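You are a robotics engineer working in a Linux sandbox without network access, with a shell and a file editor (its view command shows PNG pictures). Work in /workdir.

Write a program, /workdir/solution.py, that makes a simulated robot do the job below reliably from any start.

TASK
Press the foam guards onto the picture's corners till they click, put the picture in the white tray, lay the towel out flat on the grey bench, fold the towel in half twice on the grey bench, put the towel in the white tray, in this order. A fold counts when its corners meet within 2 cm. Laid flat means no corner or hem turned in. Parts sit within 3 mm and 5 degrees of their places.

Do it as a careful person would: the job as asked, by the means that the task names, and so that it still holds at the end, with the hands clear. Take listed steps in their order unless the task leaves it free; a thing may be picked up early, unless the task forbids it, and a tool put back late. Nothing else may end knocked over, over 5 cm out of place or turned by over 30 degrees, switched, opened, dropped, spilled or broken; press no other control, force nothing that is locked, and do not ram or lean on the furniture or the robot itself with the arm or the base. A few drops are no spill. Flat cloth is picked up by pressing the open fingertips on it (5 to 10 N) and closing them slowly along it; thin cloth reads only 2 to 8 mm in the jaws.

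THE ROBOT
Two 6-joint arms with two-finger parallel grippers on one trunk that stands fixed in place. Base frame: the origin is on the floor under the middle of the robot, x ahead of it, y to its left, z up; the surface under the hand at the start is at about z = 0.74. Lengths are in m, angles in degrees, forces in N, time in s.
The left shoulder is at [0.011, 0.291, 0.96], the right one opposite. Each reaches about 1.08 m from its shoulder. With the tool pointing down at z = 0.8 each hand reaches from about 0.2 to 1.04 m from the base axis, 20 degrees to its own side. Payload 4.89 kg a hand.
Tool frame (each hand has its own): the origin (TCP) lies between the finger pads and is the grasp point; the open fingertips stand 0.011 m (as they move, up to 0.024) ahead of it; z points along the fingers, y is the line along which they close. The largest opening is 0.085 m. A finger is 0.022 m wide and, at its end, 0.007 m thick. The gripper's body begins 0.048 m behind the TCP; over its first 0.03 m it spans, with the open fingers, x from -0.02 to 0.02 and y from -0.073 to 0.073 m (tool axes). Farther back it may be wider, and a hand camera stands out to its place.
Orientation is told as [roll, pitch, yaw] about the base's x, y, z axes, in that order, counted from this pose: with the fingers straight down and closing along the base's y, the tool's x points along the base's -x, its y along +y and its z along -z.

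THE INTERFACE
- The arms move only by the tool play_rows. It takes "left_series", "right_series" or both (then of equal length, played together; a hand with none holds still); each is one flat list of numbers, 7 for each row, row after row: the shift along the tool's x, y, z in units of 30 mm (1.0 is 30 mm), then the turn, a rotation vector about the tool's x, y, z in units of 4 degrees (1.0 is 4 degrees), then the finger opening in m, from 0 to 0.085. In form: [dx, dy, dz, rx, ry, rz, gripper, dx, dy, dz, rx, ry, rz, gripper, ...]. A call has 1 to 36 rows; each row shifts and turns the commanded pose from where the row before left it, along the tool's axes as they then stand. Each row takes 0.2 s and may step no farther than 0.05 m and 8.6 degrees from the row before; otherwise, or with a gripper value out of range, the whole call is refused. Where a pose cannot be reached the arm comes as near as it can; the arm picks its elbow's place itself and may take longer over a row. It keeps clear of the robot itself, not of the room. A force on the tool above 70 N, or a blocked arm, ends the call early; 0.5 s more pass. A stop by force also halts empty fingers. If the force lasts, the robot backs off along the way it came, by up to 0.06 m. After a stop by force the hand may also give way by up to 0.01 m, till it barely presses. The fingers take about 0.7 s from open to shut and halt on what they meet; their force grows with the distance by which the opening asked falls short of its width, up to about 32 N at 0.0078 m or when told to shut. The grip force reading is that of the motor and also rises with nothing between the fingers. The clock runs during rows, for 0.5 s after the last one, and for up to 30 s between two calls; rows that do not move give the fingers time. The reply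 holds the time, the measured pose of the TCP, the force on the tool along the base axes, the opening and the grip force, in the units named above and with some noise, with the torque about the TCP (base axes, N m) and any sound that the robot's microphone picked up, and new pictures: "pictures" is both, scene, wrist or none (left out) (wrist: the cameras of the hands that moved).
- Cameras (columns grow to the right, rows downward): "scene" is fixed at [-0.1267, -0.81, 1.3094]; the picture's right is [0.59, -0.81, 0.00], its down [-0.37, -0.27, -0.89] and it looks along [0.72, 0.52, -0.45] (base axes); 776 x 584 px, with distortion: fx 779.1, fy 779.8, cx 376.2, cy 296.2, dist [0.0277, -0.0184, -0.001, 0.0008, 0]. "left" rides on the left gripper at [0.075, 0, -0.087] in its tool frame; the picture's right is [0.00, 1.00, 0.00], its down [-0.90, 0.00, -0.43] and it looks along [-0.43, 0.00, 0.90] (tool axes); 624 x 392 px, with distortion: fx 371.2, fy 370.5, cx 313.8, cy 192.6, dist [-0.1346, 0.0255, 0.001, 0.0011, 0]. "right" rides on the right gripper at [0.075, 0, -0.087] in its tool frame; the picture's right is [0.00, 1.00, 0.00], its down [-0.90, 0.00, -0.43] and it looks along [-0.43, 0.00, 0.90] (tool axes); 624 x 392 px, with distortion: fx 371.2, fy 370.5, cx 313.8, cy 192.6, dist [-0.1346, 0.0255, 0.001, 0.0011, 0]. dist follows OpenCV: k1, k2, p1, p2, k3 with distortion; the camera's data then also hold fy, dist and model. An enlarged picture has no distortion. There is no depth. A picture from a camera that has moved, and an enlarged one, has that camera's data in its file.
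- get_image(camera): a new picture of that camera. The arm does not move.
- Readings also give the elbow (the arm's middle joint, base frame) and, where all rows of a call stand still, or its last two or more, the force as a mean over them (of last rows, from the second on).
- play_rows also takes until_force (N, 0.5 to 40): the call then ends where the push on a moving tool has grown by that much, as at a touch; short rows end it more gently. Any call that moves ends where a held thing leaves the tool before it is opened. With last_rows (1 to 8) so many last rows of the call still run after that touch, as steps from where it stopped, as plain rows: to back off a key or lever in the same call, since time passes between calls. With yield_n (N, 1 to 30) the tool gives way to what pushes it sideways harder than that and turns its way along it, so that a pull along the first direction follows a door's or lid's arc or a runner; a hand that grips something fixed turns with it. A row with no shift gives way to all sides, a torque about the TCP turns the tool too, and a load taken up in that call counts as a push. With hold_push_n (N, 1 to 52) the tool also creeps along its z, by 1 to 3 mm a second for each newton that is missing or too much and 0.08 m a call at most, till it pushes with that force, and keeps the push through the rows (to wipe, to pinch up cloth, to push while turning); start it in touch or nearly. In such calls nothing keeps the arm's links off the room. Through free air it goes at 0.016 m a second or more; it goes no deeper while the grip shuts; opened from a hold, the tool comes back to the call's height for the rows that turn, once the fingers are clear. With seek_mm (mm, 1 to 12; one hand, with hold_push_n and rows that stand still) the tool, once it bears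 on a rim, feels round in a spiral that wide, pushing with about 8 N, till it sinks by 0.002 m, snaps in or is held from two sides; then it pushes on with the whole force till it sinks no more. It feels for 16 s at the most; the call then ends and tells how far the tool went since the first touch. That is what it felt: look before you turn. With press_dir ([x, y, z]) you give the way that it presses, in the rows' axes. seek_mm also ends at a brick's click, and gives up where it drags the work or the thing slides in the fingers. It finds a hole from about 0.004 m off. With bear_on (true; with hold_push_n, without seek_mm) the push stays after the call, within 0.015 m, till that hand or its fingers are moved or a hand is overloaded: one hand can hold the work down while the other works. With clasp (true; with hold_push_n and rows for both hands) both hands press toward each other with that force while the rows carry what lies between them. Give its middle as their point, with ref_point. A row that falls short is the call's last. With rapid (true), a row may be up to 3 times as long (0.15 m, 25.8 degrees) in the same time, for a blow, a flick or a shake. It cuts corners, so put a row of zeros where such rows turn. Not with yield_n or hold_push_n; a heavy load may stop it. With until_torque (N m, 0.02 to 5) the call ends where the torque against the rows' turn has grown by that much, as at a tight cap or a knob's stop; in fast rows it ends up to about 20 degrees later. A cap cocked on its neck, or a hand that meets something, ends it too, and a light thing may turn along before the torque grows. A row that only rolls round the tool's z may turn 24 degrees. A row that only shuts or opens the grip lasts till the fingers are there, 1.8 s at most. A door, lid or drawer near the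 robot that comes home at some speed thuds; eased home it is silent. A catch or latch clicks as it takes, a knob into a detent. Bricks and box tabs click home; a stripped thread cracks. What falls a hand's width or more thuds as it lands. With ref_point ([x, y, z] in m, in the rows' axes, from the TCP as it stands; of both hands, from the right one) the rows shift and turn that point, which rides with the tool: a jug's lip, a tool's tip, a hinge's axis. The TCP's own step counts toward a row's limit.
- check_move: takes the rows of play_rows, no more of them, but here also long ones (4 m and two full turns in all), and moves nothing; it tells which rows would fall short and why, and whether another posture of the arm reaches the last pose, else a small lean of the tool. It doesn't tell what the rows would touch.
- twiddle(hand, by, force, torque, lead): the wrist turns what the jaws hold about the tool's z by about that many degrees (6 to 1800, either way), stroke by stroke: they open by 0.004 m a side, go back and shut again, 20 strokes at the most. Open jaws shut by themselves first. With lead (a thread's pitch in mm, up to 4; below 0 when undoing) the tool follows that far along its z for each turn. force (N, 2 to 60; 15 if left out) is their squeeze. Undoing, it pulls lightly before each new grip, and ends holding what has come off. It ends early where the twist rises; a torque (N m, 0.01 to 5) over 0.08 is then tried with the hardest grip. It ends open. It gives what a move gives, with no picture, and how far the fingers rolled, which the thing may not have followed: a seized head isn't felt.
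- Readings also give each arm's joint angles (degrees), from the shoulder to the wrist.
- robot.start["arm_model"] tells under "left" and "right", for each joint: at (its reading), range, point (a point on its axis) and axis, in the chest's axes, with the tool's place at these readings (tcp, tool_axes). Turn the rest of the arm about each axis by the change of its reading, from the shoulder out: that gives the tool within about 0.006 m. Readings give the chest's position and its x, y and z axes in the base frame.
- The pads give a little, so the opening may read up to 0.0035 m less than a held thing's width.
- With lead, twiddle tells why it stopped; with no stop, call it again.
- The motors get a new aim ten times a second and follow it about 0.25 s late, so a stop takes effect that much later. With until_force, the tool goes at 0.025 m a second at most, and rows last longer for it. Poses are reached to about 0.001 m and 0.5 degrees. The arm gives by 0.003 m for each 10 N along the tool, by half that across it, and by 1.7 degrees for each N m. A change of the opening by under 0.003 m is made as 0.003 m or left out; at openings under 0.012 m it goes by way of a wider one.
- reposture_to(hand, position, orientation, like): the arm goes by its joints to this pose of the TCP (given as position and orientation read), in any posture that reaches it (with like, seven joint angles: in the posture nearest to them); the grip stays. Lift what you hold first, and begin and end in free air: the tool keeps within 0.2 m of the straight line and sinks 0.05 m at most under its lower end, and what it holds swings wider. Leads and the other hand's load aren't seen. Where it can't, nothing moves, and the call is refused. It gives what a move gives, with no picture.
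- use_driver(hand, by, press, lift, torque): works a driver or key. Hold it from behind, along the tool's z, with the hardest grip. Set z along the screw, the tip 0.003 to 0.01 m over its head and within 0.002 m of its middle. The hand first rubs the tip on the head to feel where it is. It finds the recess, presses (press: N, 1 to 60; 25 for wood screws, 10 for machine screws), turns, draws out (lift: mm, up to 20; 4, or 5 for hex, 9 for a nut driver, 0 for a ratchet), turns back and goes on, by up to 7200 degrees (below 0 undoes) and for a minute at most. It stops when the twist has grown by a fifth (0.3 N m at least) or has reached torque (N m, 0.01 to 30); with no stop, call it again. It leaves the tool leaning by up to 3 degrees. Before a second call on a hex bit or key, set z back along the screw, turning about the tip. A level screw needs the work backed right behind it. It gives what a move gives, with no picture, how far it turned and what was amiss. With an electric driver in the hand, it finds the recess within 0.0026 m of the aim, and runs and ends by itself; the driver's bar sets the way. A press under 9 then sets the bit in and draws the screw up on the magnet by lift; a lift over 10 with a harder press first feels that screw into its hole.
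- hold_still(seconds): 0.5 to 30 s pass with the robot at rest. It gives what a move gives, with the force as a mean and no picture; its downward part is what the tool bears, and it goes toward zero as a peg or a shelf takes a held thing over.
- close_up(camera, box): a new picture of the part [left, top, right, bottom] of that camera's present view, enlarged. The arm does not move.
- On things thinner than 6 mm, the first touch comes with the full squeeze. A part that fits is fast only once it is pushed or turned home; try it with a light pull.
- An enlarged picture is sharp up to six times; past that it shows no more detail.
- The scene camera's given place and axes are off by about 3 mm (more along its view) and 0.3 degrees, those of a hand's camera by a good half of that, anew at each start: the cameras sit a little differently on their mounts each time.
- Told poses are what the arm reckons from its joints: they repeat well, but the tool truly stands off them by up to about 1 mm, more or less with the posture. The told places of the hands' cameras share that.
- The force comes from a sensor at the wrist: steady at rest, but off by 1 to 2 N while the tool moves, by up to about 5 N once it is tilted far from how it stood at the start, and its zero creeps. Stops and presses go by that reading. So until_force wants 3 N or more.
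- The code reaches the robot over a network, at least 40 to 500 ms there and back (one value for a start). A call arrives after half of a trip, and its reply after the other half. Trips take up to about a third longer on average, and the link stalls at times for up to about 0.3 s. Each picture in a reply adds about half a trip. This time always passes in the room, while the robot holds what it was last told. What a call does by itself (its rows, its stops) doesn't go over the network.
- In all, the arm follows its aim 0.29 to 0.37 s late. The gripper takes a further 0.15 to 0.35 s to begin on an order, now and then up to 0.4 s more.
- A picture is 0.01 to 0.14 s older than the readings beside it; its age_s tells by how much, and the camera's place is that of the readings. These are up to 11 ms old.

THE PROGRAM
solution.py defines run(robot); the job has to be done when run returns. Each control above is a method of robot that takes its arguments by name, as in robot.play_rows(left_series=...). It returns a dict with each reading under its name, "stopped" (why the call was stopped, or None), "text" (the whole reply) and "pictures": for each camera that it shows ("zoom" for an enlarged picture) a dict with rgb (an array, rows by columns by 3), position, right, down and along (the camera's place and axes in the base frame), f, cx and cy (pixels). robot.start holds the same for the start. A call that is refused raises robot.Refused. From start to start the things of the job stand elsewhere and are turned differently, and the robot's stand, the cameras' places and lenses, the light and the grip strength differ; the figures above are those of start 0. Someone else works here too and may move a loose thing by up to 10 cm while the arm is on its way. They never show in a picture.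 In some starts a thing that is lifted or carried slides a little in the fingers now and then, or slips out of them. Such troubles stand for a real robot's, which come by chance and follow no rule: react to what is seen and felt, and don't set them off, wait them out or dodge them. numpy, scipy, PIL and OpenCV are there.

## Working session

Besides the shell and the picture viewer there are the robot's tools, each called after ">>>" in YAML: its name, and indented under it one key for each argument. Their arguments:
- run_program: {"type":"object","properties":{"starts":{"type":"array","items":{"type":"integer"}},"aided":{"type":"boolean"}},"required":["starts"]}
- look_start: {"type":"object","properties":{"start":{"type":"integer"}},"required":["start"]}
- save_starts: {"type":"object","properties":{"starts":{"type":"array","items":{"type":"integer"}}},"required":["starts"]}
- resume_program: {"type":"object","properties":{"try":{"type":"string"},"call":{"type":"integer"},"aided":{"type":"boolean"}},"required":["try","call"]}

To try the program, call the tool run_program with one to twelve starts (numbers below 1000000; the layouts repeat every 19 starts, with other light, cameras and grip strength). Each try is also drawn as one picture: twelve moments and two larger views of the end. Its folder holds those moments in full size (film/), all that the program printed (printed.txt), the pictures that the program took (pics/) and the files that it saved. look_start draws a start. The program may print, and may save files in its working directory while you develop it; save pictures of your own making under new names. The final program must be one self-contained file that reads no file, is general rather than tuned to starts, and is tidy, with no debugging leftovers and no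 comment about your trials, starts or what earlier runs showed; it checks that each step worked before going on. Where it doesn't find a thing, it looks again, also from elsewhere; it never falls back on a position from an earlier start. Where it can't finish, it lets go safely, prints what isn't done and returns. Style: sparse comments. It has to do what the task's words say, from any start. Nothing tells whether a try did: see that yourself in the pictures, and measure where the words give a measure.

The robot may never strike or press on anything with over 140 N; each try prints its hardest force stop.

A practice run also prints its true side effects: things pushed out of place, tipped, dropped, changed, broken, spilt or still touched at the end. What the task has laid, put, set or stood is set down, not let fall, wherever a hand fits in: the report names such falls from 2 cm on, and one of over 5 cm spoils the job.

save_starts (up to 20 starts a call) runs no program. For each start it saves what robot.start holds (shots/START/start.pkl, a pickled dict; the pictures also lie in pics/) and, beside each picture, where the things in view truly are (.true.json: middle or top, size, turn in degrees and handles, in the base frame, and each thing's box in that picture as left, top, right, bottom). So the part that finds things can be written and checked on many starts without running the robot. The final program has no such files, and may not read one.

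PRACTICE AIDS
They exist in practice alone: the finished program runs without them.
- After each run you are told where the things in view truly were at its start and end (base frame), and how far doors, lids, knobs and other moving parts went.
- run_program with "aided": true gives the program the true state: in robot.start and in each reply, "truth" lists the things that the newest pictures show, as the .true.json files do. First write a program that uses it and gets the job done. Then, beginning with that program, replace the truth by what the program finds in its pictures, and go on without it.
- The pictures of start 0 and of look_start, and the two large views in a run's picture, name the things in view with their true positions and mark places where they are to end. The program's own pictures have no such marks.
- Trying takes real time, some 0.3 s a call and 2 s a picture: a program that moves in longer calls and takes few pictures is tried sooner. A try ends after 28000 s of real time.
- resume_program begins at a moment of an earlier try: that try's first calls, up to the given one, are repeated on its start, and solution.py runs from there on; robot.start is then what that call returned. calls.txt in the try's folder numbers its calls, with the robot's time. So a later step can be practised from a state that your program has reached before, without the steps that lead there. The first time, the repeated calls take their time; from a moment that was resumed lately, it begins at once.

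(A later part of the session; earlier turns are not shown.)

```bash
cd /workdir && for s in 61 63; do echo == $s; grep -v "tight route" runs/078_start$s/log.txt | sed -n '/seats/,$p' | grep -v restore | cut -c1-170 | sed 's/\[\[\[.*\]\]\]//'; done
```

```text
== 61
 325.6 seats [(0.74, 1.8), (0.68, 3.0), (0.59, 2.7), (0.68, 1.2)]
 353.1 edge 1.63 True [[455, -160], [389, -296]] [-36, 9] of 26 best 1.24
 374.3 pinch [(0.0081, [-79, -1], 2), (0.007, [-18, -11], 3)]
 379.4 taut 0.179 [0.0078, 0.0059]
 402.2 flat? area 0.1083 [-31. -14.  -1. -75.] [ 3.  1.  1. 30.]  open 0.89 top 0.766
 402.2 edge 0.51 True [[387, -99], [455, -302]] [27, 34] of 12 best 0.51
 428.8 pinch [(0.0081, [49, 19], 2), (0.0044, [-8, -13], 3)]
 434.8 taut 0.229 [0.0081, 0.0044]
 457.0 flat? area 0.1108 [ -0.  -3.   0. -82.] [3. 2. 1. 2.]  open 0.90 top 0.759
 457.0 edge 0.49 True [[416, 65], [380, -175]] [-7, 2] of 9 best 0.49
 474.9 pinch [(0.0078, [46, -14], 2), (0.0044, [-17, -8], 3)]
 480.9 taut 0.235 [0.0078, 0.0041]
 502.6 flat? area 0.1101 [ -4.  -4.  -0. -81.] [3. 1. 1. 3.]  open 0.90 top 0.759
 502.6 edge 0.55 False [[758, -132], [719, 109]] [11, 6] of 9 best 0.55
 523.4   ! 150 stopped in row 1 (left hand): the held thing left the tool; the commanded pose is now the measured one
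 523.4 pinch [(0.0, [26, 7], 1), (0.0041, [17, -6], 0)]
 536.1 flat? area 0.1096 [ -4.  -2. -10. -72.] [3. 4. 1. 1.]  open 0.89 top 0.759
 536.1 edge 0.59 True [[416, 66], [380, -172]] [-3, 2] of 9 best 0.59
 556.6 pinch [(0.0078, [47, -10], 2), (0.0067, [-16, -12], 3)]
 562.6 taut 0.233 [0.0078, 0.0044]
 584.8 flat? area 0.1103 [ -5.  -2.  -3. -80.] [3. 1. 2. 3.]  open 0.90 top 0.760
 584.8 edge 0.65 True [[391, -185], [749, -151]] [95, 99] of 9 best 0.65
 605.3 pinch [(0.0044, [-5, -14], 3), (0.0052, [9, -11], 0)]
 615.2 taut 0.334 [0.0041, 0.0041]
 631.7 flat? area 0.1215 [ 107. -124.  120. -121.] [2. 1. 2. 4.]  open 0.99 top 0.751
 631.7 edge 0.61 True [[665, 100], [423, 94]] [-83, -92] of 8 best 0.61
 650.5 pinch [(0.0059, [7, 15], 2), (0.0067, [-7, 18], 3)]
 657.4 taut 0.212 [0.0041, 0.0041]
 674.8 flat? area 0.1231 [-0. -5.  2. -1.] [3. 1. 2. 2.]  open 1.00 top 0.746
 685.2 scoop [(0.0067, 0.7417), (0.007, 0.7415)]
 698.4 FOLD1 [-3, -4] [2, 9] seen [[-5, 2], [1, 8]]
 710.8 scoop [(0.0096, 0.7433), (0.0078, 0.7441)]
 725.0 FOLD2 SPREAD 12 [[-3, -3], [-1, 4], [-1, -8]] seen [-7, -8] open 0.26 top 0.772
 725.0   seen spread 13
 729.4 carry plan (0.0, 0.0, (0, 0))
 742.5 scoop [(0.0129, 0.7477), (0.0163, 0.746)]
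 767.2 BOXED SPREAD 13 [[1, 1], [0, 9], [-3, -4]] c [-103, 52] [[-0.0, -1.0, 8.0], [-0.0, 0.0, -1.0]] open 0.23 top 0.799
 768.9 in tray area 0.0249 out -34 [-8, -12]
== 63
 362.5 seats [(0.84, 1.4), (0.96, 0.2), (0.79, 0.8), (0.77, 1.6)]
 385.8 mount right 13 [-0.   2.   4.5  2.4  1.1  0.1] rms 0.27 ['(1.1 -0.1 -0.6)', '(0.4 -0.4 0.4)', '(-0.3 -0.6 0.4)', '(1.5 -2.0 0.4)']
 390.0 edge 1.21 True [[475, 61], [346, -39]] [-42, -82] of 25 best 1.21
 410.1 pinch [(0.0063, [-8, 19], 2), (0.0057, [-37, 18], 3)]
 416.1 taut 0.173 [0.0044, 0.0023]
 439.6 flat? area 0.0570 [-208.  -47. -159.   13.] [30.  5.  9.  2.]  open 0.46 top 0.778
 439.6 edge 1.49 True [[774, -80], [439, -231]] [-91, -58] of 16 best 1.49
 457.0 pinch [(0.0067, [48, -97], 0), (0.0061, [37, 22], 3)]
 466.2 taut 0.348 [0.0048, 0.0057]
 482.8 flat? area 0.0700 [  81. -189.  112. -280.] [30.  1.  4. 30.]  open 0.57 top 0.771
 482.8 edge 1.20 False [[583, -246], [517, 98]] [39, 0] of 12 best 1.20
 503.0 pinch [(0.0, [11, 16], 1), (0.0061, [14, -10], 2)]
 511.8 flat? area 0.0697 [  89. -190.  106. -273.] [30.  2.  9. 30.]  open 0.57 top 0.771
 511.8 edge 1.73 False [[586, -261], [523, 84]] [24, -1] of 12 best 1.73
 528.7 pinch [(0.0036, [10, 13], 1), (0.0048, [13, -10], 2)]
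 536.7 taut 0.339 [0.0032, 0.0044]
 558.5 flat? area 0.1204 [ 112. -120.  104. -123.] [2. 2. 6. 1.]  open 1.00 top 0.748
 558.5 edge 1.01 True [[536, 85], [526, -273]] [-5, 0] of 8 best 0.27
 578.2 pinch [(0.0, [-27, 15], 0), (0.0063, [-17, -8], 3)]
 590.9 flat? area 0.1202 [ 112. -124.  111. -120.] [3. 1. 4. 2.]  open 0.98 top 0.748
 590.9 edge 0.60 True [[778, 91], [536, 85]] [-90, -88] of 8 best 0.42
 604.8   ! 168 stopped in row 3 (left hand): the held thing left the tool; the commanded pose is now the measured one
 606.7 pinch [(0.0, [30, 16], 1), (0.0, [-30, 17], 0)]
 621.8 flat? area 0.1201 [ 115. -122.  111. -124.] [2. 2. 0. 1.]  open 0.98 top 0.748
 621.8 edge 0.80 False [[787, -278], [793, 79]] [0, -1] of 8 best 0.48
 639.1 pinch [(0.0057, [11, 6], 1), (0.0057, [14, -7], 2)]
 647.1 taut 0.334 [0.0044, 0.0044]
 669.2 flat? area 0.1212 [ 115. -121.  108. -122.] [1. 3. 4. 1.]  open 1.00 top 0.750
 669.2 edge 1.01 True [[520, 80], [526, -280]] [-5, 4] of 8 best 0.44
 687.5 pinch [(0.0057, [-17, 7], 0), (0.0071, [-19, -4], 3)]
 695.5 taut 0.335 [0.0044, 0.0036]
 712.1 flat? area 0.1206 [ 105. -122.  117. -123.] [4. 0. 1. 4.]  open 0.99 top 0.751
 712.1 edge 0.75 False [[674, -279], [679, 83]] [5, -5] of 8 best 0.64
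 726.4   ! 203 stopped in row 3 (right hand): the held thing left the tool; the commanded pose is now the measured one
 728.6 pinch [(0.0, [18, 15], 1), (0.0044, [9, -7], 2)]
 736.6 flat? area 0.1203 [ 111. -124.  108. -119.] [3. 2. 2. 4.]  open 0.99 top 0.749
 736.6 edge 0.72 True [[672, 81], [429, 93]] [-93, -92] of 8 best 0.56
 756.0 pinch [(0.0063, [6, 14], 1), (0.0063, [-6, 17], 0)]
 763.0 taut 0.211 [0.0044, 0.004]
 786.0 flat? area 0.1223 [-3. -6.  1. -1.] [2. 2. 1. 2.]  open 1.00 top 0.747
 799.2 scoop [(0.0048, 0.7419), (0.0048, 0.7422)]
 812.0 FOLD1 [9, 0] [1, 9] seen [[-16, -7], [-1, 7]]
 824.4 scoop [(0.0105, 0.7441), (0.0076, 0.7452)]
 838.7 FOLD2 SPREAD 18 [[0, 3], [2, 1], [4, -14]] seen [-4, -16] open 0.26 top 0.777
 838.7   seen spread 22
 841.1 edge 1.14 False [[580, -58], [410, 41]] [88, 7] of 10 best 1.04
 857.9 pinch [(0.0084, [-4, -2], 0), (0.0101, [-174, 96], 0)]
 864.2 taut 0.185 [0.008, 0.0101]
 882.0 flat? area 0.0433 [-211. -151. -100. -115.] [30.  5.  4.  3.]  open 0.36 top 0.789
 882.0 edge 1.08 True [[798, -56], [594, -187]] [-66, -55] of 13 best 1.08
 905.1 pinch [(0.0101, [5, 13], 2), (0.0063, [-20, 8], 1)]
 913.7 taut 0.329 [0.0053, 0.0067]
 930.3 flat? area 0.0479 [  71. -375.   16. -231.] [ 5.  4. 30.  3.]  open 0.40 top 0.776
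 930.3 edge 1.76 False [[554, -5], [421, 76]] [70, 50] of 6 best 1.76
 949.6 pinch [(0.0084, [-3, 13], 2), (0.0021, [-157, -1], 0)]
 956.0 taut 0.214 [0.0076, 0.0021]
 978.9 flat? area 0.0703 [  71. -256.   74. -342.] [ 2. 30. 30. 30.]  open 0.58 top 0.777
 978.9 edge 1.19 False [[747, -175], [797, 65]] [0, 40] of 19 best 1.19
1002.8 pinch [(0.0044, [2, 12], 3), (0.008, [-67, 46], 0)]
1009.1 taut 0.231 [0.0044, 0.0076]
1031.3 flat? area 0.0911 [  56.  -99.  -29. -118.] [30.  1.  4.  1.]  open 0.75 top 0.771
1031.3 edge 0.34 True [[823, -2], [577, -4]] [-89, -86] of 8 best 0.34
1053.8   ! 293 stopped in row 1 (left hand): the held thing left the tool; the commanded pose is now the measured one
1053.8 pinch [(0.0, [0, 30], 3), (0.0044, [-6, 12], 2)]
1069.6 flat? area 0.0908 [  54.  -93.  -31. -129.] [30.  2.  2.  1.]  open 0.74 top 0.770
1069.6 edge 0.58 True [[802, 9], [566, -5]] [-85, -82] of 8 best 0.58
1090.9 pinch [(0.0057, [8, 17], 3), (0.0076, [-3, 10], 2)]
1097.7 taut 0.215 [0.004, 0.0061]
1119.7 flat? area 0.1214 [ 0. -7.  1.  2.] [3. 1. 2. 4.]  open 0.99 top 0.751
1131.4 scoop [(0.0036, 0.7417), (0.0067, 0.7422)]
1144.2 FOLD1 [2, -1] [-3, 9] seen [[-1, 4], [-8, 6]]
1155.6 scoop [(0.0115, 0.7438), (0.0076, 0.7456)]
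1170.0 FOLD2 SPREAD 15 [[2, -1], [1, 3], [0, -12]] seen [-2, -4] open 0.27 top 0.773
1170.0   seen spread 16
1174.5 carry plan (0.0, 0.0, (0, 0))
1187.6 scoop [(0.0145, 0.7471), (0.0147, 0.746)]
1212.2 BOXED SPREAD 15 [[4, 5], [1, 7], [-5, -7]] c [-100, 51] [[-1.0, 5.0, 9.0], [1.0, -0.0, 1.0]] open 0.23 top 0.800
1213.9 in tray area 0.0240 out -38 [-14, -10]
```

```bash
cd /workdir && for d in runs/078_start*; do echo "== $d"; grep -h "mount\|seats" $d/log.txt | cut -c1-190; grep -h "flat? area 0.12" $d/log.txt | tail -1 | cut -c1-170; done; cat dev/see.py | sed -n 1,187p
```

```text
== runs/078_start57
 228.1 seats [(0.67, 3.7), (0.71, 4.0), (0.66, 2.6), (0.59, 1.7)]
1013.4 flat? area 0.1220 [ 111. -119.  112. -120.] [1. 4. 4. 3.] [[[5, 3]], [[5, 4]], [[-1, 0]], [[-5, -6]]] open 1.00 top 0.763
== runs/078_start58
  87.7 mount left 15 [1.8 1.4 2.7 0.3 0.3 0.1] rms 0.22 ['(-0.7 -0.6 1.1)', '(-0.8 1.0 0.0)', '(-0.7 -0.2 0.3)', '(-0.1 0.4 0.3)']
 393.9 seats [(0.82, 1.9), (0.9, 0.8), (0.89, 0.6), (0.79, 1.9)]
 411.3 mount right 14 [ 1.5  0.3  3.8  0.2 -0.  -0. ] rms 0.18 ['(1.4 1.6 0.2)', '(0.4 2.5 0.2)', '(0.0 1.6 0.2)', '(0.7 1.3 0.2)']
 509.8 flat? area 0.1214 [ 1. -5. -7. -5.] [2. 2. 2. 2.] [[[1, 2]], [[-1, 5]], [[-1, -1]], [[1, -2]]] open 0.99 top 0.748
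== runs/078_start59
  32.8 mount left 12 [-0.5  1.1  2.5 -0.4 -0.  -0. ] rms 0.09 ['(-1.1 -0.6 0.2)', '(-1.6 0.3 0.5)', '(-1.7 0.2 0.5)', '(-2.5 1.0 1.3)']
== runs/078_start60
  35.9 mount left 14 [ 0.2  0.6  1.9 -1.2 -1.6 -0.2] rms 0.13 ['(-1.6 -0.0 -0.6)', '(-1.2 0.8 -0.5)', '(-2.2 0.1 -0.5)', '(-1.7 0.6 -0.2)']
 268.9 seats [(0.89, 0.6), (0.72, 0.9), (0.9, 0.9), (0.93, 0.7)]
 292.3 mount right 13 [1.6 0.7 2.4 0.8 1.1 0.2] rms 0.24 ['(-2.0 1.4 -0.9)', '(-1.1 1.8 -0.9)', '(-1.6 2.8 0.1)', '(-2.4 1.4 0.1)']
 392.1 flat? area 0.1223 [-2.  1. -3. -6.] [2. 1. 4. 1.] [[[-2, 2]], [[-4, 3]], [[-2, -1]], [[0, -2]]] open 1.00 top 0.749
== runs/078_start61
  61.6 mount left 6 [-0.1 -0.7 -0.7 -0.3  0.1  0. ] rms 0.19 ['(-1.1 -1.9 -0.0)', '(-0.8 -2.0 0.2)', '(-1.3 -1.2 0.0)', '(-2.0 -0.5 0.3)']
 325.6 seats [(0.74, 1.8), (0.68, 3.0), (0.59, 2.7), (0.68, 1.2)]
 674.8 flat? area 0.1231 [-0. -5.  2. -1.] [3. 1. 2. 2.] [[[2, 1]], [[-2, 1]], [[-2, 0]], [[2, -2]]] open 1.00 top 0.746
== runs/078_start62
 295.3 seats [(0.74, 1.5), (0.66, 2.5), (0.7, 3.2), (0.67, 2.2)]
 404.3 flat? area 0.1229 [ 2. -4.  2. -4.] [3. 2. 2. 1.] [[[1, 3]], [[-1, 2]], [[-4, 0]], [[1, 1]]] open 1.00 top 0.748
== runs/078_start63
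  37.0 mount left 15 [-0.2  1.6  1.1 -2.8  5.5  0.8] rms 0.26 ['(1.9 -0.1 0.4)', '(1.3 1.0 0.2)', '(1.4 0.4 0.4)', '(2.0 0.3 0.4)']
 362.5 seats [(0.84, 1.4), (0.96, 0.2), (0.79, 0.8), (0.77, 1.6)]
 385.8 mount right 13 [-0.   2.   4.5  2.4  1.1  0.1] rms 0.27 ['(1.1 -0.1 -0.6)', '(0.4 -0.4 0.4)', '(-0.3 -0.6 0.4)', '(1.5 -2.0 0.4)']
1119.7 flat? area 0.1214 [ 0. -7.  1.  2.] [3. 1. 2. 4.] [[[3, -1]], [[-1, 0]], [[3, -2]], [[1, -2]]] open 0.99 top 0.751
== runs/078_start64
  34.5 mount left 13 [-0.5  1.3  2.  -1.7 -0.9 -0.1] rms 0.16 ['(-1.7 -1.2 0.1)', '(-1.1 -1.4 0.6)', '(-1.0 -0.5 0.3)', '(-1.4 -1.4 0.9)']
 288.8 seats [(0.61, 2.2), (0.61, 4.8), (0.67, 4.7), (0.6, 1.4)]
1488.1 flat? area 0.1218 [ 4. -7. -6. -5.] [3. 3. 1. 2.] [[[-1, -1]], [[-8, 7]], [[-5, -2]], [[-2, -1]]] open 1.00 top 0.747
== runs/078_start65
  61.8 mount left 11 [-1.9 -1.2  0.9 -2.   0.4  0. ] rms 0.22 ['(1.8 0.6 0.6)', '(-0.1 -0.7 -0.1)', '(-1.0 -0.6 0.6)', '(0.4 -0.4 0.4)']
 263.4 seats [(0.74, 1.9), (0.79, 1.8), (0.7, 1.6), (0.79, 1.5)]
 280.8 mount right 16 [ 1.1 -0.1  3.5  2.1  0.5  0.1] rms 0.38 ['(1.4 -0.4 0.2)', '(-0.6 -0.1 0.2)', '(-1.7 -1.2 0.2)', '(0.2 -1.8 0.2)']
 372.4 flat? area 0.1228 [ 0. -1.  0. -5.] [3. 3. 3. 1.] [[[1, -2]], [[-1, 1]], [[0, -1]], [[3, -3]]] open 1.00 top 0.746
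== runs/078_start67
  69.3 mount left 16 [ 0.4 -0.3  0.7 -0.3 -0.6 -0.1] rms 0.79 ['(1.2 0.6 -0.0)', '(1.1 0.5 -0.1)', '(1.3 1.0 0.2)', '(1.3 0.1 0.4)']
 313.2 seats [(0.74, 1.6), (0.72, 0.9), (0.7, 1.5), (0.7, 1.9)]
 432.1 flat? area 0.1230 [ 2. -6.  2. -3.] [2. 0. 1. 1.] [[[5, -1]], [[-1, 1]], [[-1, -1]], [[2, 0]]] open 1.00 top 0.747
== runs/078_start68
  89.5 mount left 9 [ 0.5  0.8  1.3  2.  -0.9 -0.1] rms 0.19 ['(-0.3 -1.1 -0.3)', '(-0.6 -0.9 0.0)', '(-1.1 -0.1 0.1)', '(-2.0 -0.2 0.8)']
 322.1 seats [(0.76, 1.3), (0.99, 0.5), (0.76, 1.1), (0.88, 1.6)]
 345.3 mount right 14 [ 0.2 -0.5  2.8  1.2 -1.1 -0.2] rms 0.20 ['(-0.6 0.5 -0.1)', '(-1.5 0.1 -0.1)', '(-0.7 -0.8 -0.1)', '(0.2 -0.1 -0.1)']
 401.0 flat? area 0.1234 [ 2.  1.  2. -5.] [3. 1. 1. 2.] [[[1, 0]], [[-2, 1]], [[-1, -1]], [[2, 0]]] open 1.00 top 0.748
== runs/078_start69
  37.2 mount left 16 [0.1 0.2 2.8 1.4 0.1 0. ] rms 0.15 ['(0.7 0.2 0.1)', '(0.2 -1.7 1.1)', '(0.2 -0.6 0.6)', '(0.6 -1.4 0.6)']
EITHER, AROUND, BODY = range(3)


def ramp(x, low, high):
    return np.clip((x - low) / (high - low), 0, 1).astype(np.float32)


def oblong(a, b):
    return np.array([[a, b], [-a, b], [-a, -b], [a, -b]]) / 2


def place(pose, points, z=0.0):
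    """Points of a thing at pose (x, y, yaw) in the base frame."""
    points = np.asarray(points, float)
    return at(pose, 0) + points[..., :1] * heading(pose[2]) + points[..., 1:2] * heading(pose[2] + 90) + np.multiply.outer(z, UP)


def local(pose, P):
    return (np.asarray(P, float)[..., :2] - pose[:2]) @ np.array([heading(pose[2])[:2], heading(pose[2] + 90)[:2]]).T


def tip_lead(gap):
    """How far the fingertips stand ahead of the TCP."""
    return 0.011 + 0.05715 * (math.sqrt(1 - ((gap / 2 - 0.0049) / 0.05715) ** 2) - 0.753)


class View:
    """A hand camera's picture with its colours sorted out."""

    def __init__(self, pic, tool, gap, white=None, mount=np.zeros(6)):
        self.rgb = np.ascontiguousarray(pic['rgb'][..., :3]).astype(np.uint8)
        self.c = np.array(pic['position'], float)
        u, _, vt = np.linalg.svd(np.array([pic['right'], pic['down'], pic['along']], float))
        self.c += mount[:3] @ u @ vt
        self.A = Rot.from_rotvec(-mount[3:]).as_matrix() @ u @ vt
        self.K = np.array([[pic['f'], 0, pic['cx']], [0, pic.get('fy', pic['f']), pic['cy']], [0, 0, 1.0]])
        self.dist = np.array(pic['dist'] if pic.get('dist') is not None else [0.0] * 5, float)
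        self.free = self.beside_fingers(tool, gap)
        soft = cv2.GaussianBlur(self.rgb.astype(np.float32), (0, 0), 0.8) + 4
        self.white = self.bench_colour(soft) if white is None else white
        r, g, b = cv2.split(soft / self.white.astype(np.float32))
        rg, gb = np.log(r / g), np.log(g / b)
        self.light = (r + g + b) / 3
        self.warm = rg + gb
        self.cool = b - r
        self.rusty = ramp(rg, -0.08, 0.3)
        self.red = ramp(rg - gb, 0.2, 0.4)
        self.blue = ramp(self.cool, 0.4, 0.6) * ramp(self.warm, -0.4, -0.6)
        self.brown = ramp(rg, 0.05, 0.2) * (1 - self.red) * ramp(gb, 0.5, 0.4)
        self.grey = ramp(np.hypot(rg, gb), 0.2, 0.12) * ramp(self.light, 0.5, 0.72)
        near = cv2.GaussianBlur(self.red, (0, 0), 10) + 1e-4
        self.cream = ramp(self.light * near / (cv2.GaussianBlur(r * self.red, (0, 0), 10) + 2e-4), 0.88, 1.06) * (1 - self.red)
        self.dark = -self.light
        self.slate = np.maximum(ramp(self.light, 0.75, 0.6) * ramp(rg, 0.06, 0.0), self.blue)
        self.line = ramp(cv2.morphologyEx(np.log(self.light), cv2.MORPH_TOPHAT, np.ones((7, 7))), 0.02, 0.14)
        self.bare = self.free * (cv2.morphologyEx(self.red, cv2.MORPH_CLOSE, np.ones((15, 15))) < 0.5)
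        self.plain = self.bare * (cv2.dilate(self.blue, np.ones((5, 5))) < 0.5)

    def beside_fingers(self, tool, gap):
        p, R = tool
        free = np.ones(self.rgb.shape[:2], np.float32)
        tip, y = tip_lead(gap), gap / 2
        pad = [(0.013, y - 0.001, tip + 0.002), (0.013, y + 0.010, tip + 0.002), (0.013, y - 0.001, tip - 0.04), (0.013, y + 0.017, tip - 0.04)]
        link = [(0.016, y - 0.001, tip - 0.036), (0.016, y + 0.027, tip - 0.03), (0.02, 0.012 + y / 3, -0.035), (0.02, 0.045 + y * 0.7, -0.035)]
        for side in (1, -1):
            for part in (pad, link):
                uv = self.project(p + np.array([(s * a, side * b, c) for a, b, c in part for s in (1, -1)]) @ R.T, clip=False)
                cv2.fillConvexPoly(free, cv2.convexHull(np.int32(uv.round())), 0)
        return free

    def bench_colour(self, soft):
        px = soft[self.free > 0][::7]
        px = px[px.mean(1) > np.percentile(px.mean(1), 35)]
        tint = np.log(px[:, :2] / px[:, 1:])
        count, xs, ys = np.histogram2d(*tint.T, bins=50, range=[[-0.2, 0.3]] * 2)
        i, j = np.unravel_index(np.argmax(cv2.GaussianBlur(count, (0, 0), 2)), count.shape)
        return np.median(px[np.hypot(tint[:, 0] - xs[i], tint[:, 1] - ys[j]) < 0.05], 0)

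    def project(self, P, clip=True):
        q = (np.asarray(P, float) - self.c) @ self.A.T
        z = np.maximum(q[..., 2], 1e-6)
        x, y = q[..., 0] / z, q[..., 1] / z
        r2 = x * x + y * y
        k1, k2, p1, p2, k3 = self.dist
        off = ((q[..., 2] < 0.01) | (r2 > 1.6)) & clip
        r2 = np.minimum(r2, 1.6)
        k = 1 + r2 * (k1 + r2 * (k2 + r2 * k3))
        u = (x * k + 2 * p1 * x * y + p2 * (r2 + 2 * x * x)) * self.K[0, 0] + self.K[0, 2]
        v = (y * k + p1 * (r2 + 2 * y * y) + 2 * p2 * x * y) * self.K[1, 1] + self.K[1, 2]
        return np.stack([np.where(off, -1e4, u), np.where(off, -1e4, v)], -1)

    def sample(self, P, layer):
        uv = self.project(P).astype(np.float32)
        return cv2.remap(getattr(self, layer), uv[..., 0], uv[..., 1], cv2.INTER_LINEAR)


class Chart:
    """A level sheet at height z on which views are drawn; rows run along x, columns along y."""

    def __init__(self, views, centre, half, res, z):
        self.views, self.res, self.z = views, res, z
        half = np.broadcast_to(half, 2)
        self.origin = np.asarray(centre, float)[:2] - half
        self.P = self.point(np.moveaxis(np.indices(np.int32(2 * half / res) + 1), 0, -1))

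    def point(self, ij):
        xy = self.origin + np.asarray(ij, float) * self.res
        return np.concatenate([xy, np.full(xy.shape[:-1] + (1,), self.z)], -1)

    def pixels(self, P):
        return np.int32(np.round((np.asarray(P, float)[..., :2] - self.origin) / self.res))[..., ::-1].copy()

    def draw(self, layer, where='free', P=None):
        total, seen, P = 0, 0, self.P if P is None else P
        for view in self.views:
            w = (view.sample(P, where) > 0.99) * ((view.c[2] - self.z) / np.linalg.norm(P - view.c, axis=-1)) ** 8
            total, seen = total + w * view.sample(P, layer), seen + w
        return (total / np.maximum(seen, 1e-9)).astype(np.float32), (seen > 0).astype(np.float32)


def search(chart, image, seen, shape, yaws, count=1):
    """The poses at which the shape's body stands out most from its surround, each with its contrast.
    A shape is a list of outlines, the outermost first, each labelled BODY, AROUND or EITHER."""
    n = int(np.linalg.norm(shape[0][0], axis=1).max() / chart.res) + 1
    best, best_yaw = np.full(image.shape, -9.0, np.float32), np.zeros(image.shape)
    for yaw in yaws:
        stencil = np.zeros((2 * n + 1, 2 * n + 1), np.uint8)
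        for outline, label in shape:
            ij = place((0, 0, yaw), outline)[:, 1::-1] / chart.res + n
            cv2.fillPoly(stencil, [np.int32(ij * 16)], label, shift=4)
        means, share = [], 1.0
        for label in (BODY, AROUND):
            k = np.float32(stencil == label)
            k /= k.sum()
            part = np.maximum(cv2.filter2D(seen, -1, k, borderType=cv2.BORDER_CONSTANT), 1e-3)
            means.append(cv2.filter2D(image * seen, -1, k, borderType=cv2.BORDER_CONSTANT) / part)
            share = share * np.minimum(part / 0.75, 1)
        score = (means[0] - means[1]) * share
        best_yaw[score > best] = yaw
        best = np.maximum(best, score)
    found = []
    for _ in range(count):
        ij = np.unravel_index(np.argmax(best), best.shape)
        found.append((np.array([*chart.point(ij)[:2], best_yaw[ij]]), float(best[ij])))
        best[np.linalg.norm(chart.P - chart.P[ij], axis=-1) < 0.6 * np.ptp(shape[1][0], axis=0).min()] = -9
    return found


def refine(views, layer, pose, edges, reaches, least, where='free'):
    """Fits the pose to the steps down in a layer across edges (from, to, top z, foot z; the thing on their left).
    Gives the pose and the share of the edges in sight that agree."""
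    points, normals, heights = [], [], []
    for a, b, top, foot in edges:
        a, b = np.array(a, float), np.array(b, float)
        for t in np.linspace(0, 1, int(np.linalg.norm(b - a) / 0.002) + 2):
            points.append(a + t * (b - a))
            normals.append(unit([b[1] - a[1], a[0] - b[0]]))
            heights.append((top, foot))
    points, normals, heights = np.array(points), np.array(normals), np.array(heights)
    pose, agree = np.array(pose, float), 0.0
    for reach in reaches:
        n = place((0, 0, pose[2]), normals)
        offsets = np.linspace(-1, 1, 41) * (reach + 0.002)
        k = max(1, round(0.0012 / (offsets[1] - offsets[0])))
        rows, misses, weights, shown = [], [], [], 0
        for view in views:
            facing = np.sum((view.c - place(pose, points)) * n, 1) > 0
            P = place(pose, points, np.where(facing, heights[:, 1], heights[:, 0]))
            lines = P[:, None] + offsets[:, None] * n[:, None]
            profile = cv2.GaussianBlur(view.sample(lines, layer), (2 * k + 1, 1), 0)
            step = profile[:, :-2 * k] - profile[:, 2 * k:]
            peak = np.maximum(step - 0.7 * step.max(1, keepdims=True), 0) + 1e-9
            peak *= np.abs(np.arange(step.shape[1]) - step.argmax(1)[:, None]) <= 2 * k
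            clear = view.sample(lines, where).min(1) > 0.99
            shown += clear.sum()
            arm = P - at(pose, 0)
            rows.append(np.c_[n[:, :2], arm[:, 0] * n[:, 1] - arm[:, 1] * n[:, 0]])
            misses.append(peak @ offsets[k:-k] / (peak.sum(1) + 1e-12))
            weights.append(clear * ramp(step.max(1), least / 2, least * 1.5))
        J, miss, weight = np.vstack(rows), np.concatenate(misses), np.concatenate(weights)
        change = np.zeros(3)
        for scale in (reach, reach / 2, reach / 4, reach / 4):
            w = weight / (1 + ((miss - J @ change) / scale) ** 2) ** 2
            change = np.linalg.solve(J.T @ (J * w[:, None]) + np.diag([0.3, 0.3, 0.0003]), J.T @ (w * miss))
        pose += [change[0], change[1], math.degrees(change[2])]
        agree = np.sum((weight > 0.5) & (np.abs(miss - J @ change) < 0.6 * reach)) / max(shown, 0.3 * len(points))
    return pose, agree
```

```bash
cd /workdir && cat dev/things.py; cat /tmp/an.py; cat /tmp/b.sh; cat /tmp/d3.py; cat /tmp/bp.py; cat dev/e42.py
```

```text
BENCH = 0.74
BOARD_TOP, BOARD_SIZE = BENCH + 0.014, (0.22, 0.34)
TRAY_FLOOR, TRAY_RIM, TRAY_SIZE = BENCH + 0.004, BENCH + 0.055, (0.23, 0.29)
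FRAME_SIZE, FRAME_HEIGHT, FRAME_GRIP, BAR = (0.17, 0.13), 0.02, 0.0305, 0.018
GUARD_HEIGHT, GUARD_CAP, GUARD_GRIP, GUARD_BEVEL = 0.019, 0.008, 0.0105, 0.0028
GUARD_TOPS = np.array([BOARD_TOP, BENCH, BOARD_TOP + FRAME_HEIGHT]) + GUARD_HEIGHT
GUARD = np.array([[-24, -24], [24, -24], [24, 5], [5, 5], [5, 24], [-24, 24]]) / 1000


def sides(outline, top, foot, trim):
    edges = []
    for a, b in zip(outline, np.roll(outline, -1, 0)):
        edges.append((a + unit(b - a) * trim, b - unit(b - a) * trim, top, foot))
    return edges


def rings(size, *bands):
    return [(oblong(size[0] + 2 * out, size[1] + 2 * out), label) for out, label in bands]


def fit_frame(views, pose, foot=BOARD_TOP):
    top = foot + FRAME_HEIGHT
    outer = sides(oblong(*FRAME_SIZE), top, foot, 0.036)
    inner = sides(oblong(FRAME_SIZE[0] - 2 * BAR, FRAME_SIZE[1] - 2 * BAR)[::-1], top, top - 0.005, 0.003)
    pose, agree = refine(views, 'rusty', pose, outer + inner, (0.006, 0.004), 0.15, 'plain')
    return refine(views, 'rusty', pose, outer, (0.002, 0.002), 0.15, 'plain')[0], agree


def find_frame(views, centre, half, foot=BOARD_TOP):
    chart = Chart(views, centre, half, 0.003, foot + 0.016)
    shape = rings(FRAME_SIZE, (0.012, AROUND), (0, BODY), (-BAR, AROUND))
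    (pose, score), = search(chart, *chart.draw('brown', 'plain'), shape, np.arange(0, 180, 3.0))
    pose, agree = fit_frame(views, pose, foot)
    return pose if score > 0.3 and agree > 0.45 else None


def fit_guard(views, pose, top, reaches=(0.005, 0.003, 0.0015), squash=(1, 1)):
    edges = sides(GUARD * squash, top, top - GUARD_HEIGHT, 0.002)
    for k in (1, 4):
        a, b = edges[k][:2]
        edges[k] = (a + unit(b - a) * 0.006, b - unit(b - a) * 0.006, top, top - GUARD_CAP)
    return refine(views, 'cool', pose, edges, reaches, 0.1)


def find_guards(views, centre, half, top):
    chart = Chart(views, centre, half, 0.002, top - 0.004)
    found = search(chart, *chart.draw('blue'), [(oblong(0.06, 0.06), AROUND), (GUARD, BODY)], np.arange(0, 360, 9.0), 6)
    fits = [fit_guard(views, pose, top) for pose, score in found if score > 0.45]
    return [pose for pose, agree in fits if agree > 0.55]


def find_board(views, centre, half, front=0):
    chart = Chart(views, centre, half, 0.004, BOARD_TOP)
    slate, seen = chart.draw('slate', 'bare')
    a, b = BOARD_SIZE
    shape = rings(BOARD_SIZE, (0.016, AROUND), (-0.004, BODY), (-0.02, EITHER))
    (pose, score), = search(chart, slate, seen * (chart.P[..., 0] > front), shape, np.arange(0, 180, 3.0))
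    pose, _ = refine(views, 'dark', pose, sides(oblong(a - 0.007, b - 0.007), BOARD_TOP, BOARD_TOP, 0.01), (0.012, 0.006, 0.004), 0.08, 'bare')
    return pose if score > 0.25 else None


def find_tray(views, centre, half):
    """The tray is known by the thin bright line of its rim."""
    shape = rings(TRAY_SIZE, (0.024, AROUND), (0.008, EITHER), (0.001, BODY), (-0.005, EITHER), (-0.012, AROUND), (-0.03, EITHER))
    chart = Chart(views, centre, half, 0.004, TRAY_RIM)
    line, seen = chart.draw('line', 'bare')
    (pose, score), = search(chart, cv2.dilate(line, np.ones((3, 3))), seen, shape, np.arange(0, 180, 3.0))
    pose, agree = refine(views, 'line', pose, sides(oblong(*TRAY_SIZE), TRAY_RIM, TRAY_RIM, 0.01), (0.008, 0.005), 0.1, 'bare')
    return pose if score > 0.35 and agree > 0.6 else None


def find_front(views):
    """The x of the bench's front edge."""
    chart = Chart(views, (0.45, -0.1), (0.4, 0.5), 0.004, BENCH)
    grey, seen = chart.draw('grey')
    solid = cv2.erode(np.uint8((grey > 0.5) | (seen == 0)), np.ones((12, 5), np.uint8), anchor=(2, 0)) * seen
    first = solid.argmax(0)[solid.any(0)]
    return chart.point((np.percentile(first, 35), 0))[0] + 0.009 if len(first) > 50 else None
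import sys,glob,json,os,re
os.chdir('/tmp')
src=''.join(open('/workdir/dev/%s.py'%p).read()+'\n\n' for p in 'base debug kin rig see things cloth scout rigid soft'.split())
exec(src)
sys.path.insert(0,'/tmp'); from hp import held
def load(stem,h,gap=OPEN,white=None,mount=np.zeros(6)):
    pic=json.load(open(stem+h+'.json')); pic['rgb']=cv2.imread(stem+h+'.png')[...,::-1]
    A=np.array([pic['right'],pic['down'],pic['along']]); M=np.array([[0,1,0],[-0.9027,0,-0.4302],[-0.4302,0,0.9027]])
    R=A.T@M; p=np.array(pic['position'])-R@LENS
    pic.setdefault('dist',None)
    return View(pic,(p,R),gap,white,mount),p,R
def whites(d):
    return {h:load(sorted(glob.glob(d+'/pics/*_%s.json'%h))[1][:-len(h)-5],h)[0].white for h in HANDS}
def mounts(d):
    M={h:np.zeros(6) for h in HANDS}
    for l in open(d+'/log.txt'):
        if ' mount ' in l: M[l.split()[2]]+=np.array(l[l.index('[')+1:l.index(']')].split(),float)/1000
    return M
def states(d):
    L=open(d+'/log.txt').read().split('\n'); T=[json.loads(l) for l in open(d+'/truth.jsonl')]
    def tow(t):
        r=[x for e in T if e['t']<=t+0.06 for x in e['truth'] if x['name']=='towel']
        return np.array(r[-1]['own_corners'])
    S={}
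    for l in L:
        w=l.split()
        if len(w)<2: continue
        if w[1]=='flat?':
            F=tow(float(w[0])); c=F.mean(0); ids=[int(np.argmax((F-c)[:,:2]@v)) for v in ((-1,1),(1,1),(1,-1),(-1,-1))]; S['flat']=F[ids]; S['yaw']=bearing(F[ids[1]]-F[ids[0]])
        if w[1] in('FOLD1','FOLD2','BOXED'): S[w[1]]=tow(float(w[0]))[ids]
        if w[1]=='BOXED': S['byaw']=float(w[2])
    return S
#!/bin/bash
# b.sh exp "python lines"
cd /workdir; echo "$2" > dev/par.py; dev/lab.sh e21 $1 par
import sys; sys.path.insert(0,'/tmp')
from d import *
for c in cycles(*sys.argv[1:]):
    if 'F1left' not in c: continue
    s=c['name'].ljust(7)+c['flat']['hem'][0]
    C=c['F1left']['C']; F=c['flat']
    for h,lo,up,k in (('left',0,1,3),('right',3,2,0)):
        n=c['F1'+h]; s+=' | O'+f(L(c,n['outline'][k]-C[lo]))+' drag'+f(L(c,C[lo]-F['corners'][k]))
        s+=' none' if n['upper'] is None else ' up'+f(L(c,n['upper']-C[up]))+' lo'+f(L(c,n['lower']-C[lo]))
    if 'F2' in c:
        n=c['F2']; s+=' || mv'+f(L(c,n['C'][0]-C[0]))+' O'+f(L(c,n['outline'][3]-n['C'][0]))+' up'+f(L(c,n['upper']-n['C'][3]))+' #%d'%n['pic']
    print(s)
import sys,cv2,os; sys.path.insert(0,'/tmp')
from d import *
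M=np.array([[0,1,0],[-0.9027,0,-0.4302],[-0.4302,0,0.9027]])
def tipof(f):
    p=json.load(open(f)); R=np.array([p['right'],p['down'],p['along']]).T@M; return np.array(p['position'])+R@np.array([-0.075,0,0.1105])
def stem(c,tag,d=0):
    S=sorted({f[:f.rindex('_')+1] for f in glob.glob(c['dir']+'/pics/*.png')})
    base,off={'flat':('held1',-1),'held1':('held1',0),'F1':('held1',1),'held2':('held2',0),'F2':('held2',1),'gripped':('gripped',0),'over':('gripped',1),'boxed':('gripped',2)}[tag]
    k=min((sum(np.linalg.norm(tipof(x+h+'.json')-t) for h,t in zip(('left','right'),c[base]['tips'])),i) for i,x in enumerate(S) if os.path.exists(x+'left.json') and os.path.exists(x+'right.json'))[1]
    return S[k+off+d]
def mont(ims,w=4):
    ims=ims+[ims[0]*0]*(-len(ims)%w); cv2.imwrite('/workdir/pics/m.png',np.vstack([np.hstack(ims[i:i+w]) for i in range(0,len(ims),w)]))
if __name__=='__main__':
    C=[c for c in cycles(sys.argv[1]) if 'boxed' in c]; ims=[]
    for k in map(int,sys.argv[2:]):
        c=C[k]
        for tag,h,box in (('F2','right',(160,10,470,290)),('gripped','left',(120,50,504,392)),('over','left',(120,50,504,392)),('boxed','right',(130,0,500,330))):
            im=cv2.imread(stem(c,tag)+h+'.png'); im=cv2.resize(im[box[1]:box[3],box[0]:box[2]],(370,330))
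            cv2.putText(im,'%d %s %s'%(k,c['name'],tag),(4,18),0,0.55,(0,255,255),2); ims.append(im)
    mont(ims)
def run(robot):
    job = setup(robot); KNOWN['scene'] = job.last['pictures']['scene']; KNOWN['film'] = 1
    job.look('right', (0.55, -0.45, 0.75), 0.45, 0)
    t = KNOWN['white tray'][0]; job.tray = np.array([*t['centre'][:2], t['yaw']])
    job.front = KNOWN['grey bench'][0]['top'][0] - 0.4; job.plan_lane(); job.towel = namedtuple('T', 'centre')(np.array([job.near + 0.1, job.lane + 0.07, 0.75]))
    outline = job.see_towel(BENCH + 0.012).corners()[0]; KNOWN['ids'] = np.argsort(own()[:, 2]).tolist()
    log('START', P, *rel(bearing(outline[2] - outline[3])), mm(outline - own()[KNOWN['ids'][0]]))
    view = job.box_towel(outline, own()[KNOWN['ids'][0]])
    KNOWN['snaps'].append(cv2.resize(np.ascontiguousarray(job.last['pictures']['right']['rgb'][:340, 100:525, :3]), (375, 300)))
    cv2.imwrite('snaps.png', np.hstack(KNOWN['snaps'])[..., ::-1])
```

```bash
cd /workdir && ls runs/078_start64/pics | sed -n 1,200p | grep png | tr '\n' ' ' | cut -c1-2500; echo; sed -n 1,12p runs/078_start64/calls.txt | cut -c1-160; cat /tmp/d.py; cat /tmp/hp.py | head -30
```

```text
000_left.png 000_right.png 000_scene.png 001_left.png 001_right.png 002_left.png 002_right.png 003_left.png 005_left.png 006_left.png 008_left.png 009_left.png 011_left.png 012_left.png 018_left.png 029_left.png 031_left.png 037_left.png 039_left.png 044_left.png 045_left.png 052_left.png 053_left.png 059_left.png 069_left.png 070_left.png 075_left.png 085_left.png 086_left.png 095_left.png 096_left.png 101_left.png 111_left.png 118_left.png 119_left.png 121_right.png 122_left.png 122_right.png 123_right.png 129_left.png 135_left.png 135_right.png 137_right.png 138_right.png 139_right.png 140_right.png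 142_right.png 156_left.png 156_right.png 157_left.png 157_right.png 164_left.png 164_right.png 166_left.png 166_right.png 173_left.png 173_right.png 175_left.png 175_right.png 176_right.png 190_left.png 190_right.png 200_left.png 200_right.png 201_left.png 201_right.png 215_left.png 215_right.png 228_left.png 228_right.png 241_left.png 241_right.png 255_left.png 255_right.png 256_left.png 256_right.png 269_left.png 269_right.png 282_left.png 282_right.png 292_left.png 292_right.png 305_left.png 305_right.png 306_left.png 306_right.png 313_left.png 313_right.png 315_left.png 315_right.png 321_left.png 321_right.png 323_left.png 323_right.png 324_right.png 337_left.png 337_right.png 338_left.png 338_right.png 351_left.png 

1 1.8 s play_rows
2 4.3 s play_rows
3 14.2 s play_rows
4 18.9 s play_rows
5 22.8 s play_rows
6 26.4 s play_rows
7 34.5 s play_rows
8 36.5 s play_rows
9 43.7 s play_rows
10 44.8 s play_rows
11 46.2 s play_rows
12 49.0 s play_rows
import sys,json,glob,numpy as np
np.set_printoptions(suppress=True,linewidth=220)
def rot(a): a=np.radians(a); return np.array([[np.cos(a),-np.sin(a)],[np.sin(a),np.cos(a)]])
def cycles(*runs):
    out=[]
    for d in [x for a in runs for x in sorted(glob.glob('/workdir/runs/%s_start*'%a))]:
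        try: N=[json.loads(l) for l in open(d+'/data.jsonl')]
        except Exception: continue
        c=None
        for n in N:
            n={k:(np.array(v) if isinstance(v,list) else v) for k,v in n.items()}
            if n['tag']=='flat':
                c={'name':d.split('/')[-1][:3]+'_'+d.split('start')[1],'dir':d}; out.append(c); e=n['corners'][1]+n['corners'][2]-n['corners'][0]-n['corners'][3]; c['yaw']=np.degrees(np.arctan2(e[1],e[0])); c['ids']=n['ids']
            if c is None: continue
            n['C']=n['own'][c['ids']]; tag=n['tag']
            if tag in('took','held'): tag+='2' if 'F1left' in c else '1'
            c[tag]=n
    return out
def L(c,v,yaw=None): return (np.asarray(v,float)[...,:2]@rot(c['yaw'] if yaw is None else yaw))*1000
def sp(C): return max(np.linalg.norm((a-b)[:2]) for a in C for b in C)*1000
def f(v): return ' '.join('(%3.0f %3.0f)'%tuple(x) for x in np.reshape(v,(-1,2)))
if __name__=='__main__':
  for c in cycles(*sys.argv[1:]):
    s=c['name'].ljust(8)+'%5.0f '%c['flat']['t']+c['flat']['hem'][0]
    if 'F1left' in c:
        C=c['F1left']['C']; s+=' F1 '+f(L(c,[C[1]-C[0],C[2]-C[3]]))
    if 'F2' in c:
        C=c['F2']['C']; s+=' F2 '+f(L(c,C[1:]-C[0]))+' S%2.0f'%sp(C)
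    if 'boxed' in c:
        B=c['boxed']; s+=' d '+f(L(c,B['C'][1:]-B['C'][0],B['goal'][2])-L(c,C[1:]-C[0],c['gripped']['pose'][2]))+' S%2.0f'%sp(B['C'])+' n%d l%d r%d q%d x%d'%tuple(1000*B[k] for k in('nest','dl','dr','squeeze','x'))+' g%.0f %.0f'%tuple(c['over']['gaps']*1000)
    print(s)
import sys,glob,cv2,json,numpy as np,os
def held(d):
    out=[]
    for f in sorted(glob.glob(d+'/pics/*_right.json')):
        g=f.replace('right','left')
        if os.path.exists(g):
            a,b=json.load(open(f))['position'],json.load(open(g))['position']
            if a[2]<0.9 and b[2]<0.9: out.append(f[:-10])
    return out
if __name__=='__main__':
    rows=[]
    for s in sys.argv[2:]:
        H=held('/workdir/runs/%s_start%s'%(sys.argv[1],s)); 
        rows.append(np.hstack([cv2.resize(cv2.imread(p+h+'.png'),(390,245),interpolation=cv2.INTER_AREA) for p in H[-2:] for h in('left','right')]))
    cv2.imwrite('/workdir/pics/m.png',np.vstack(rows))
```

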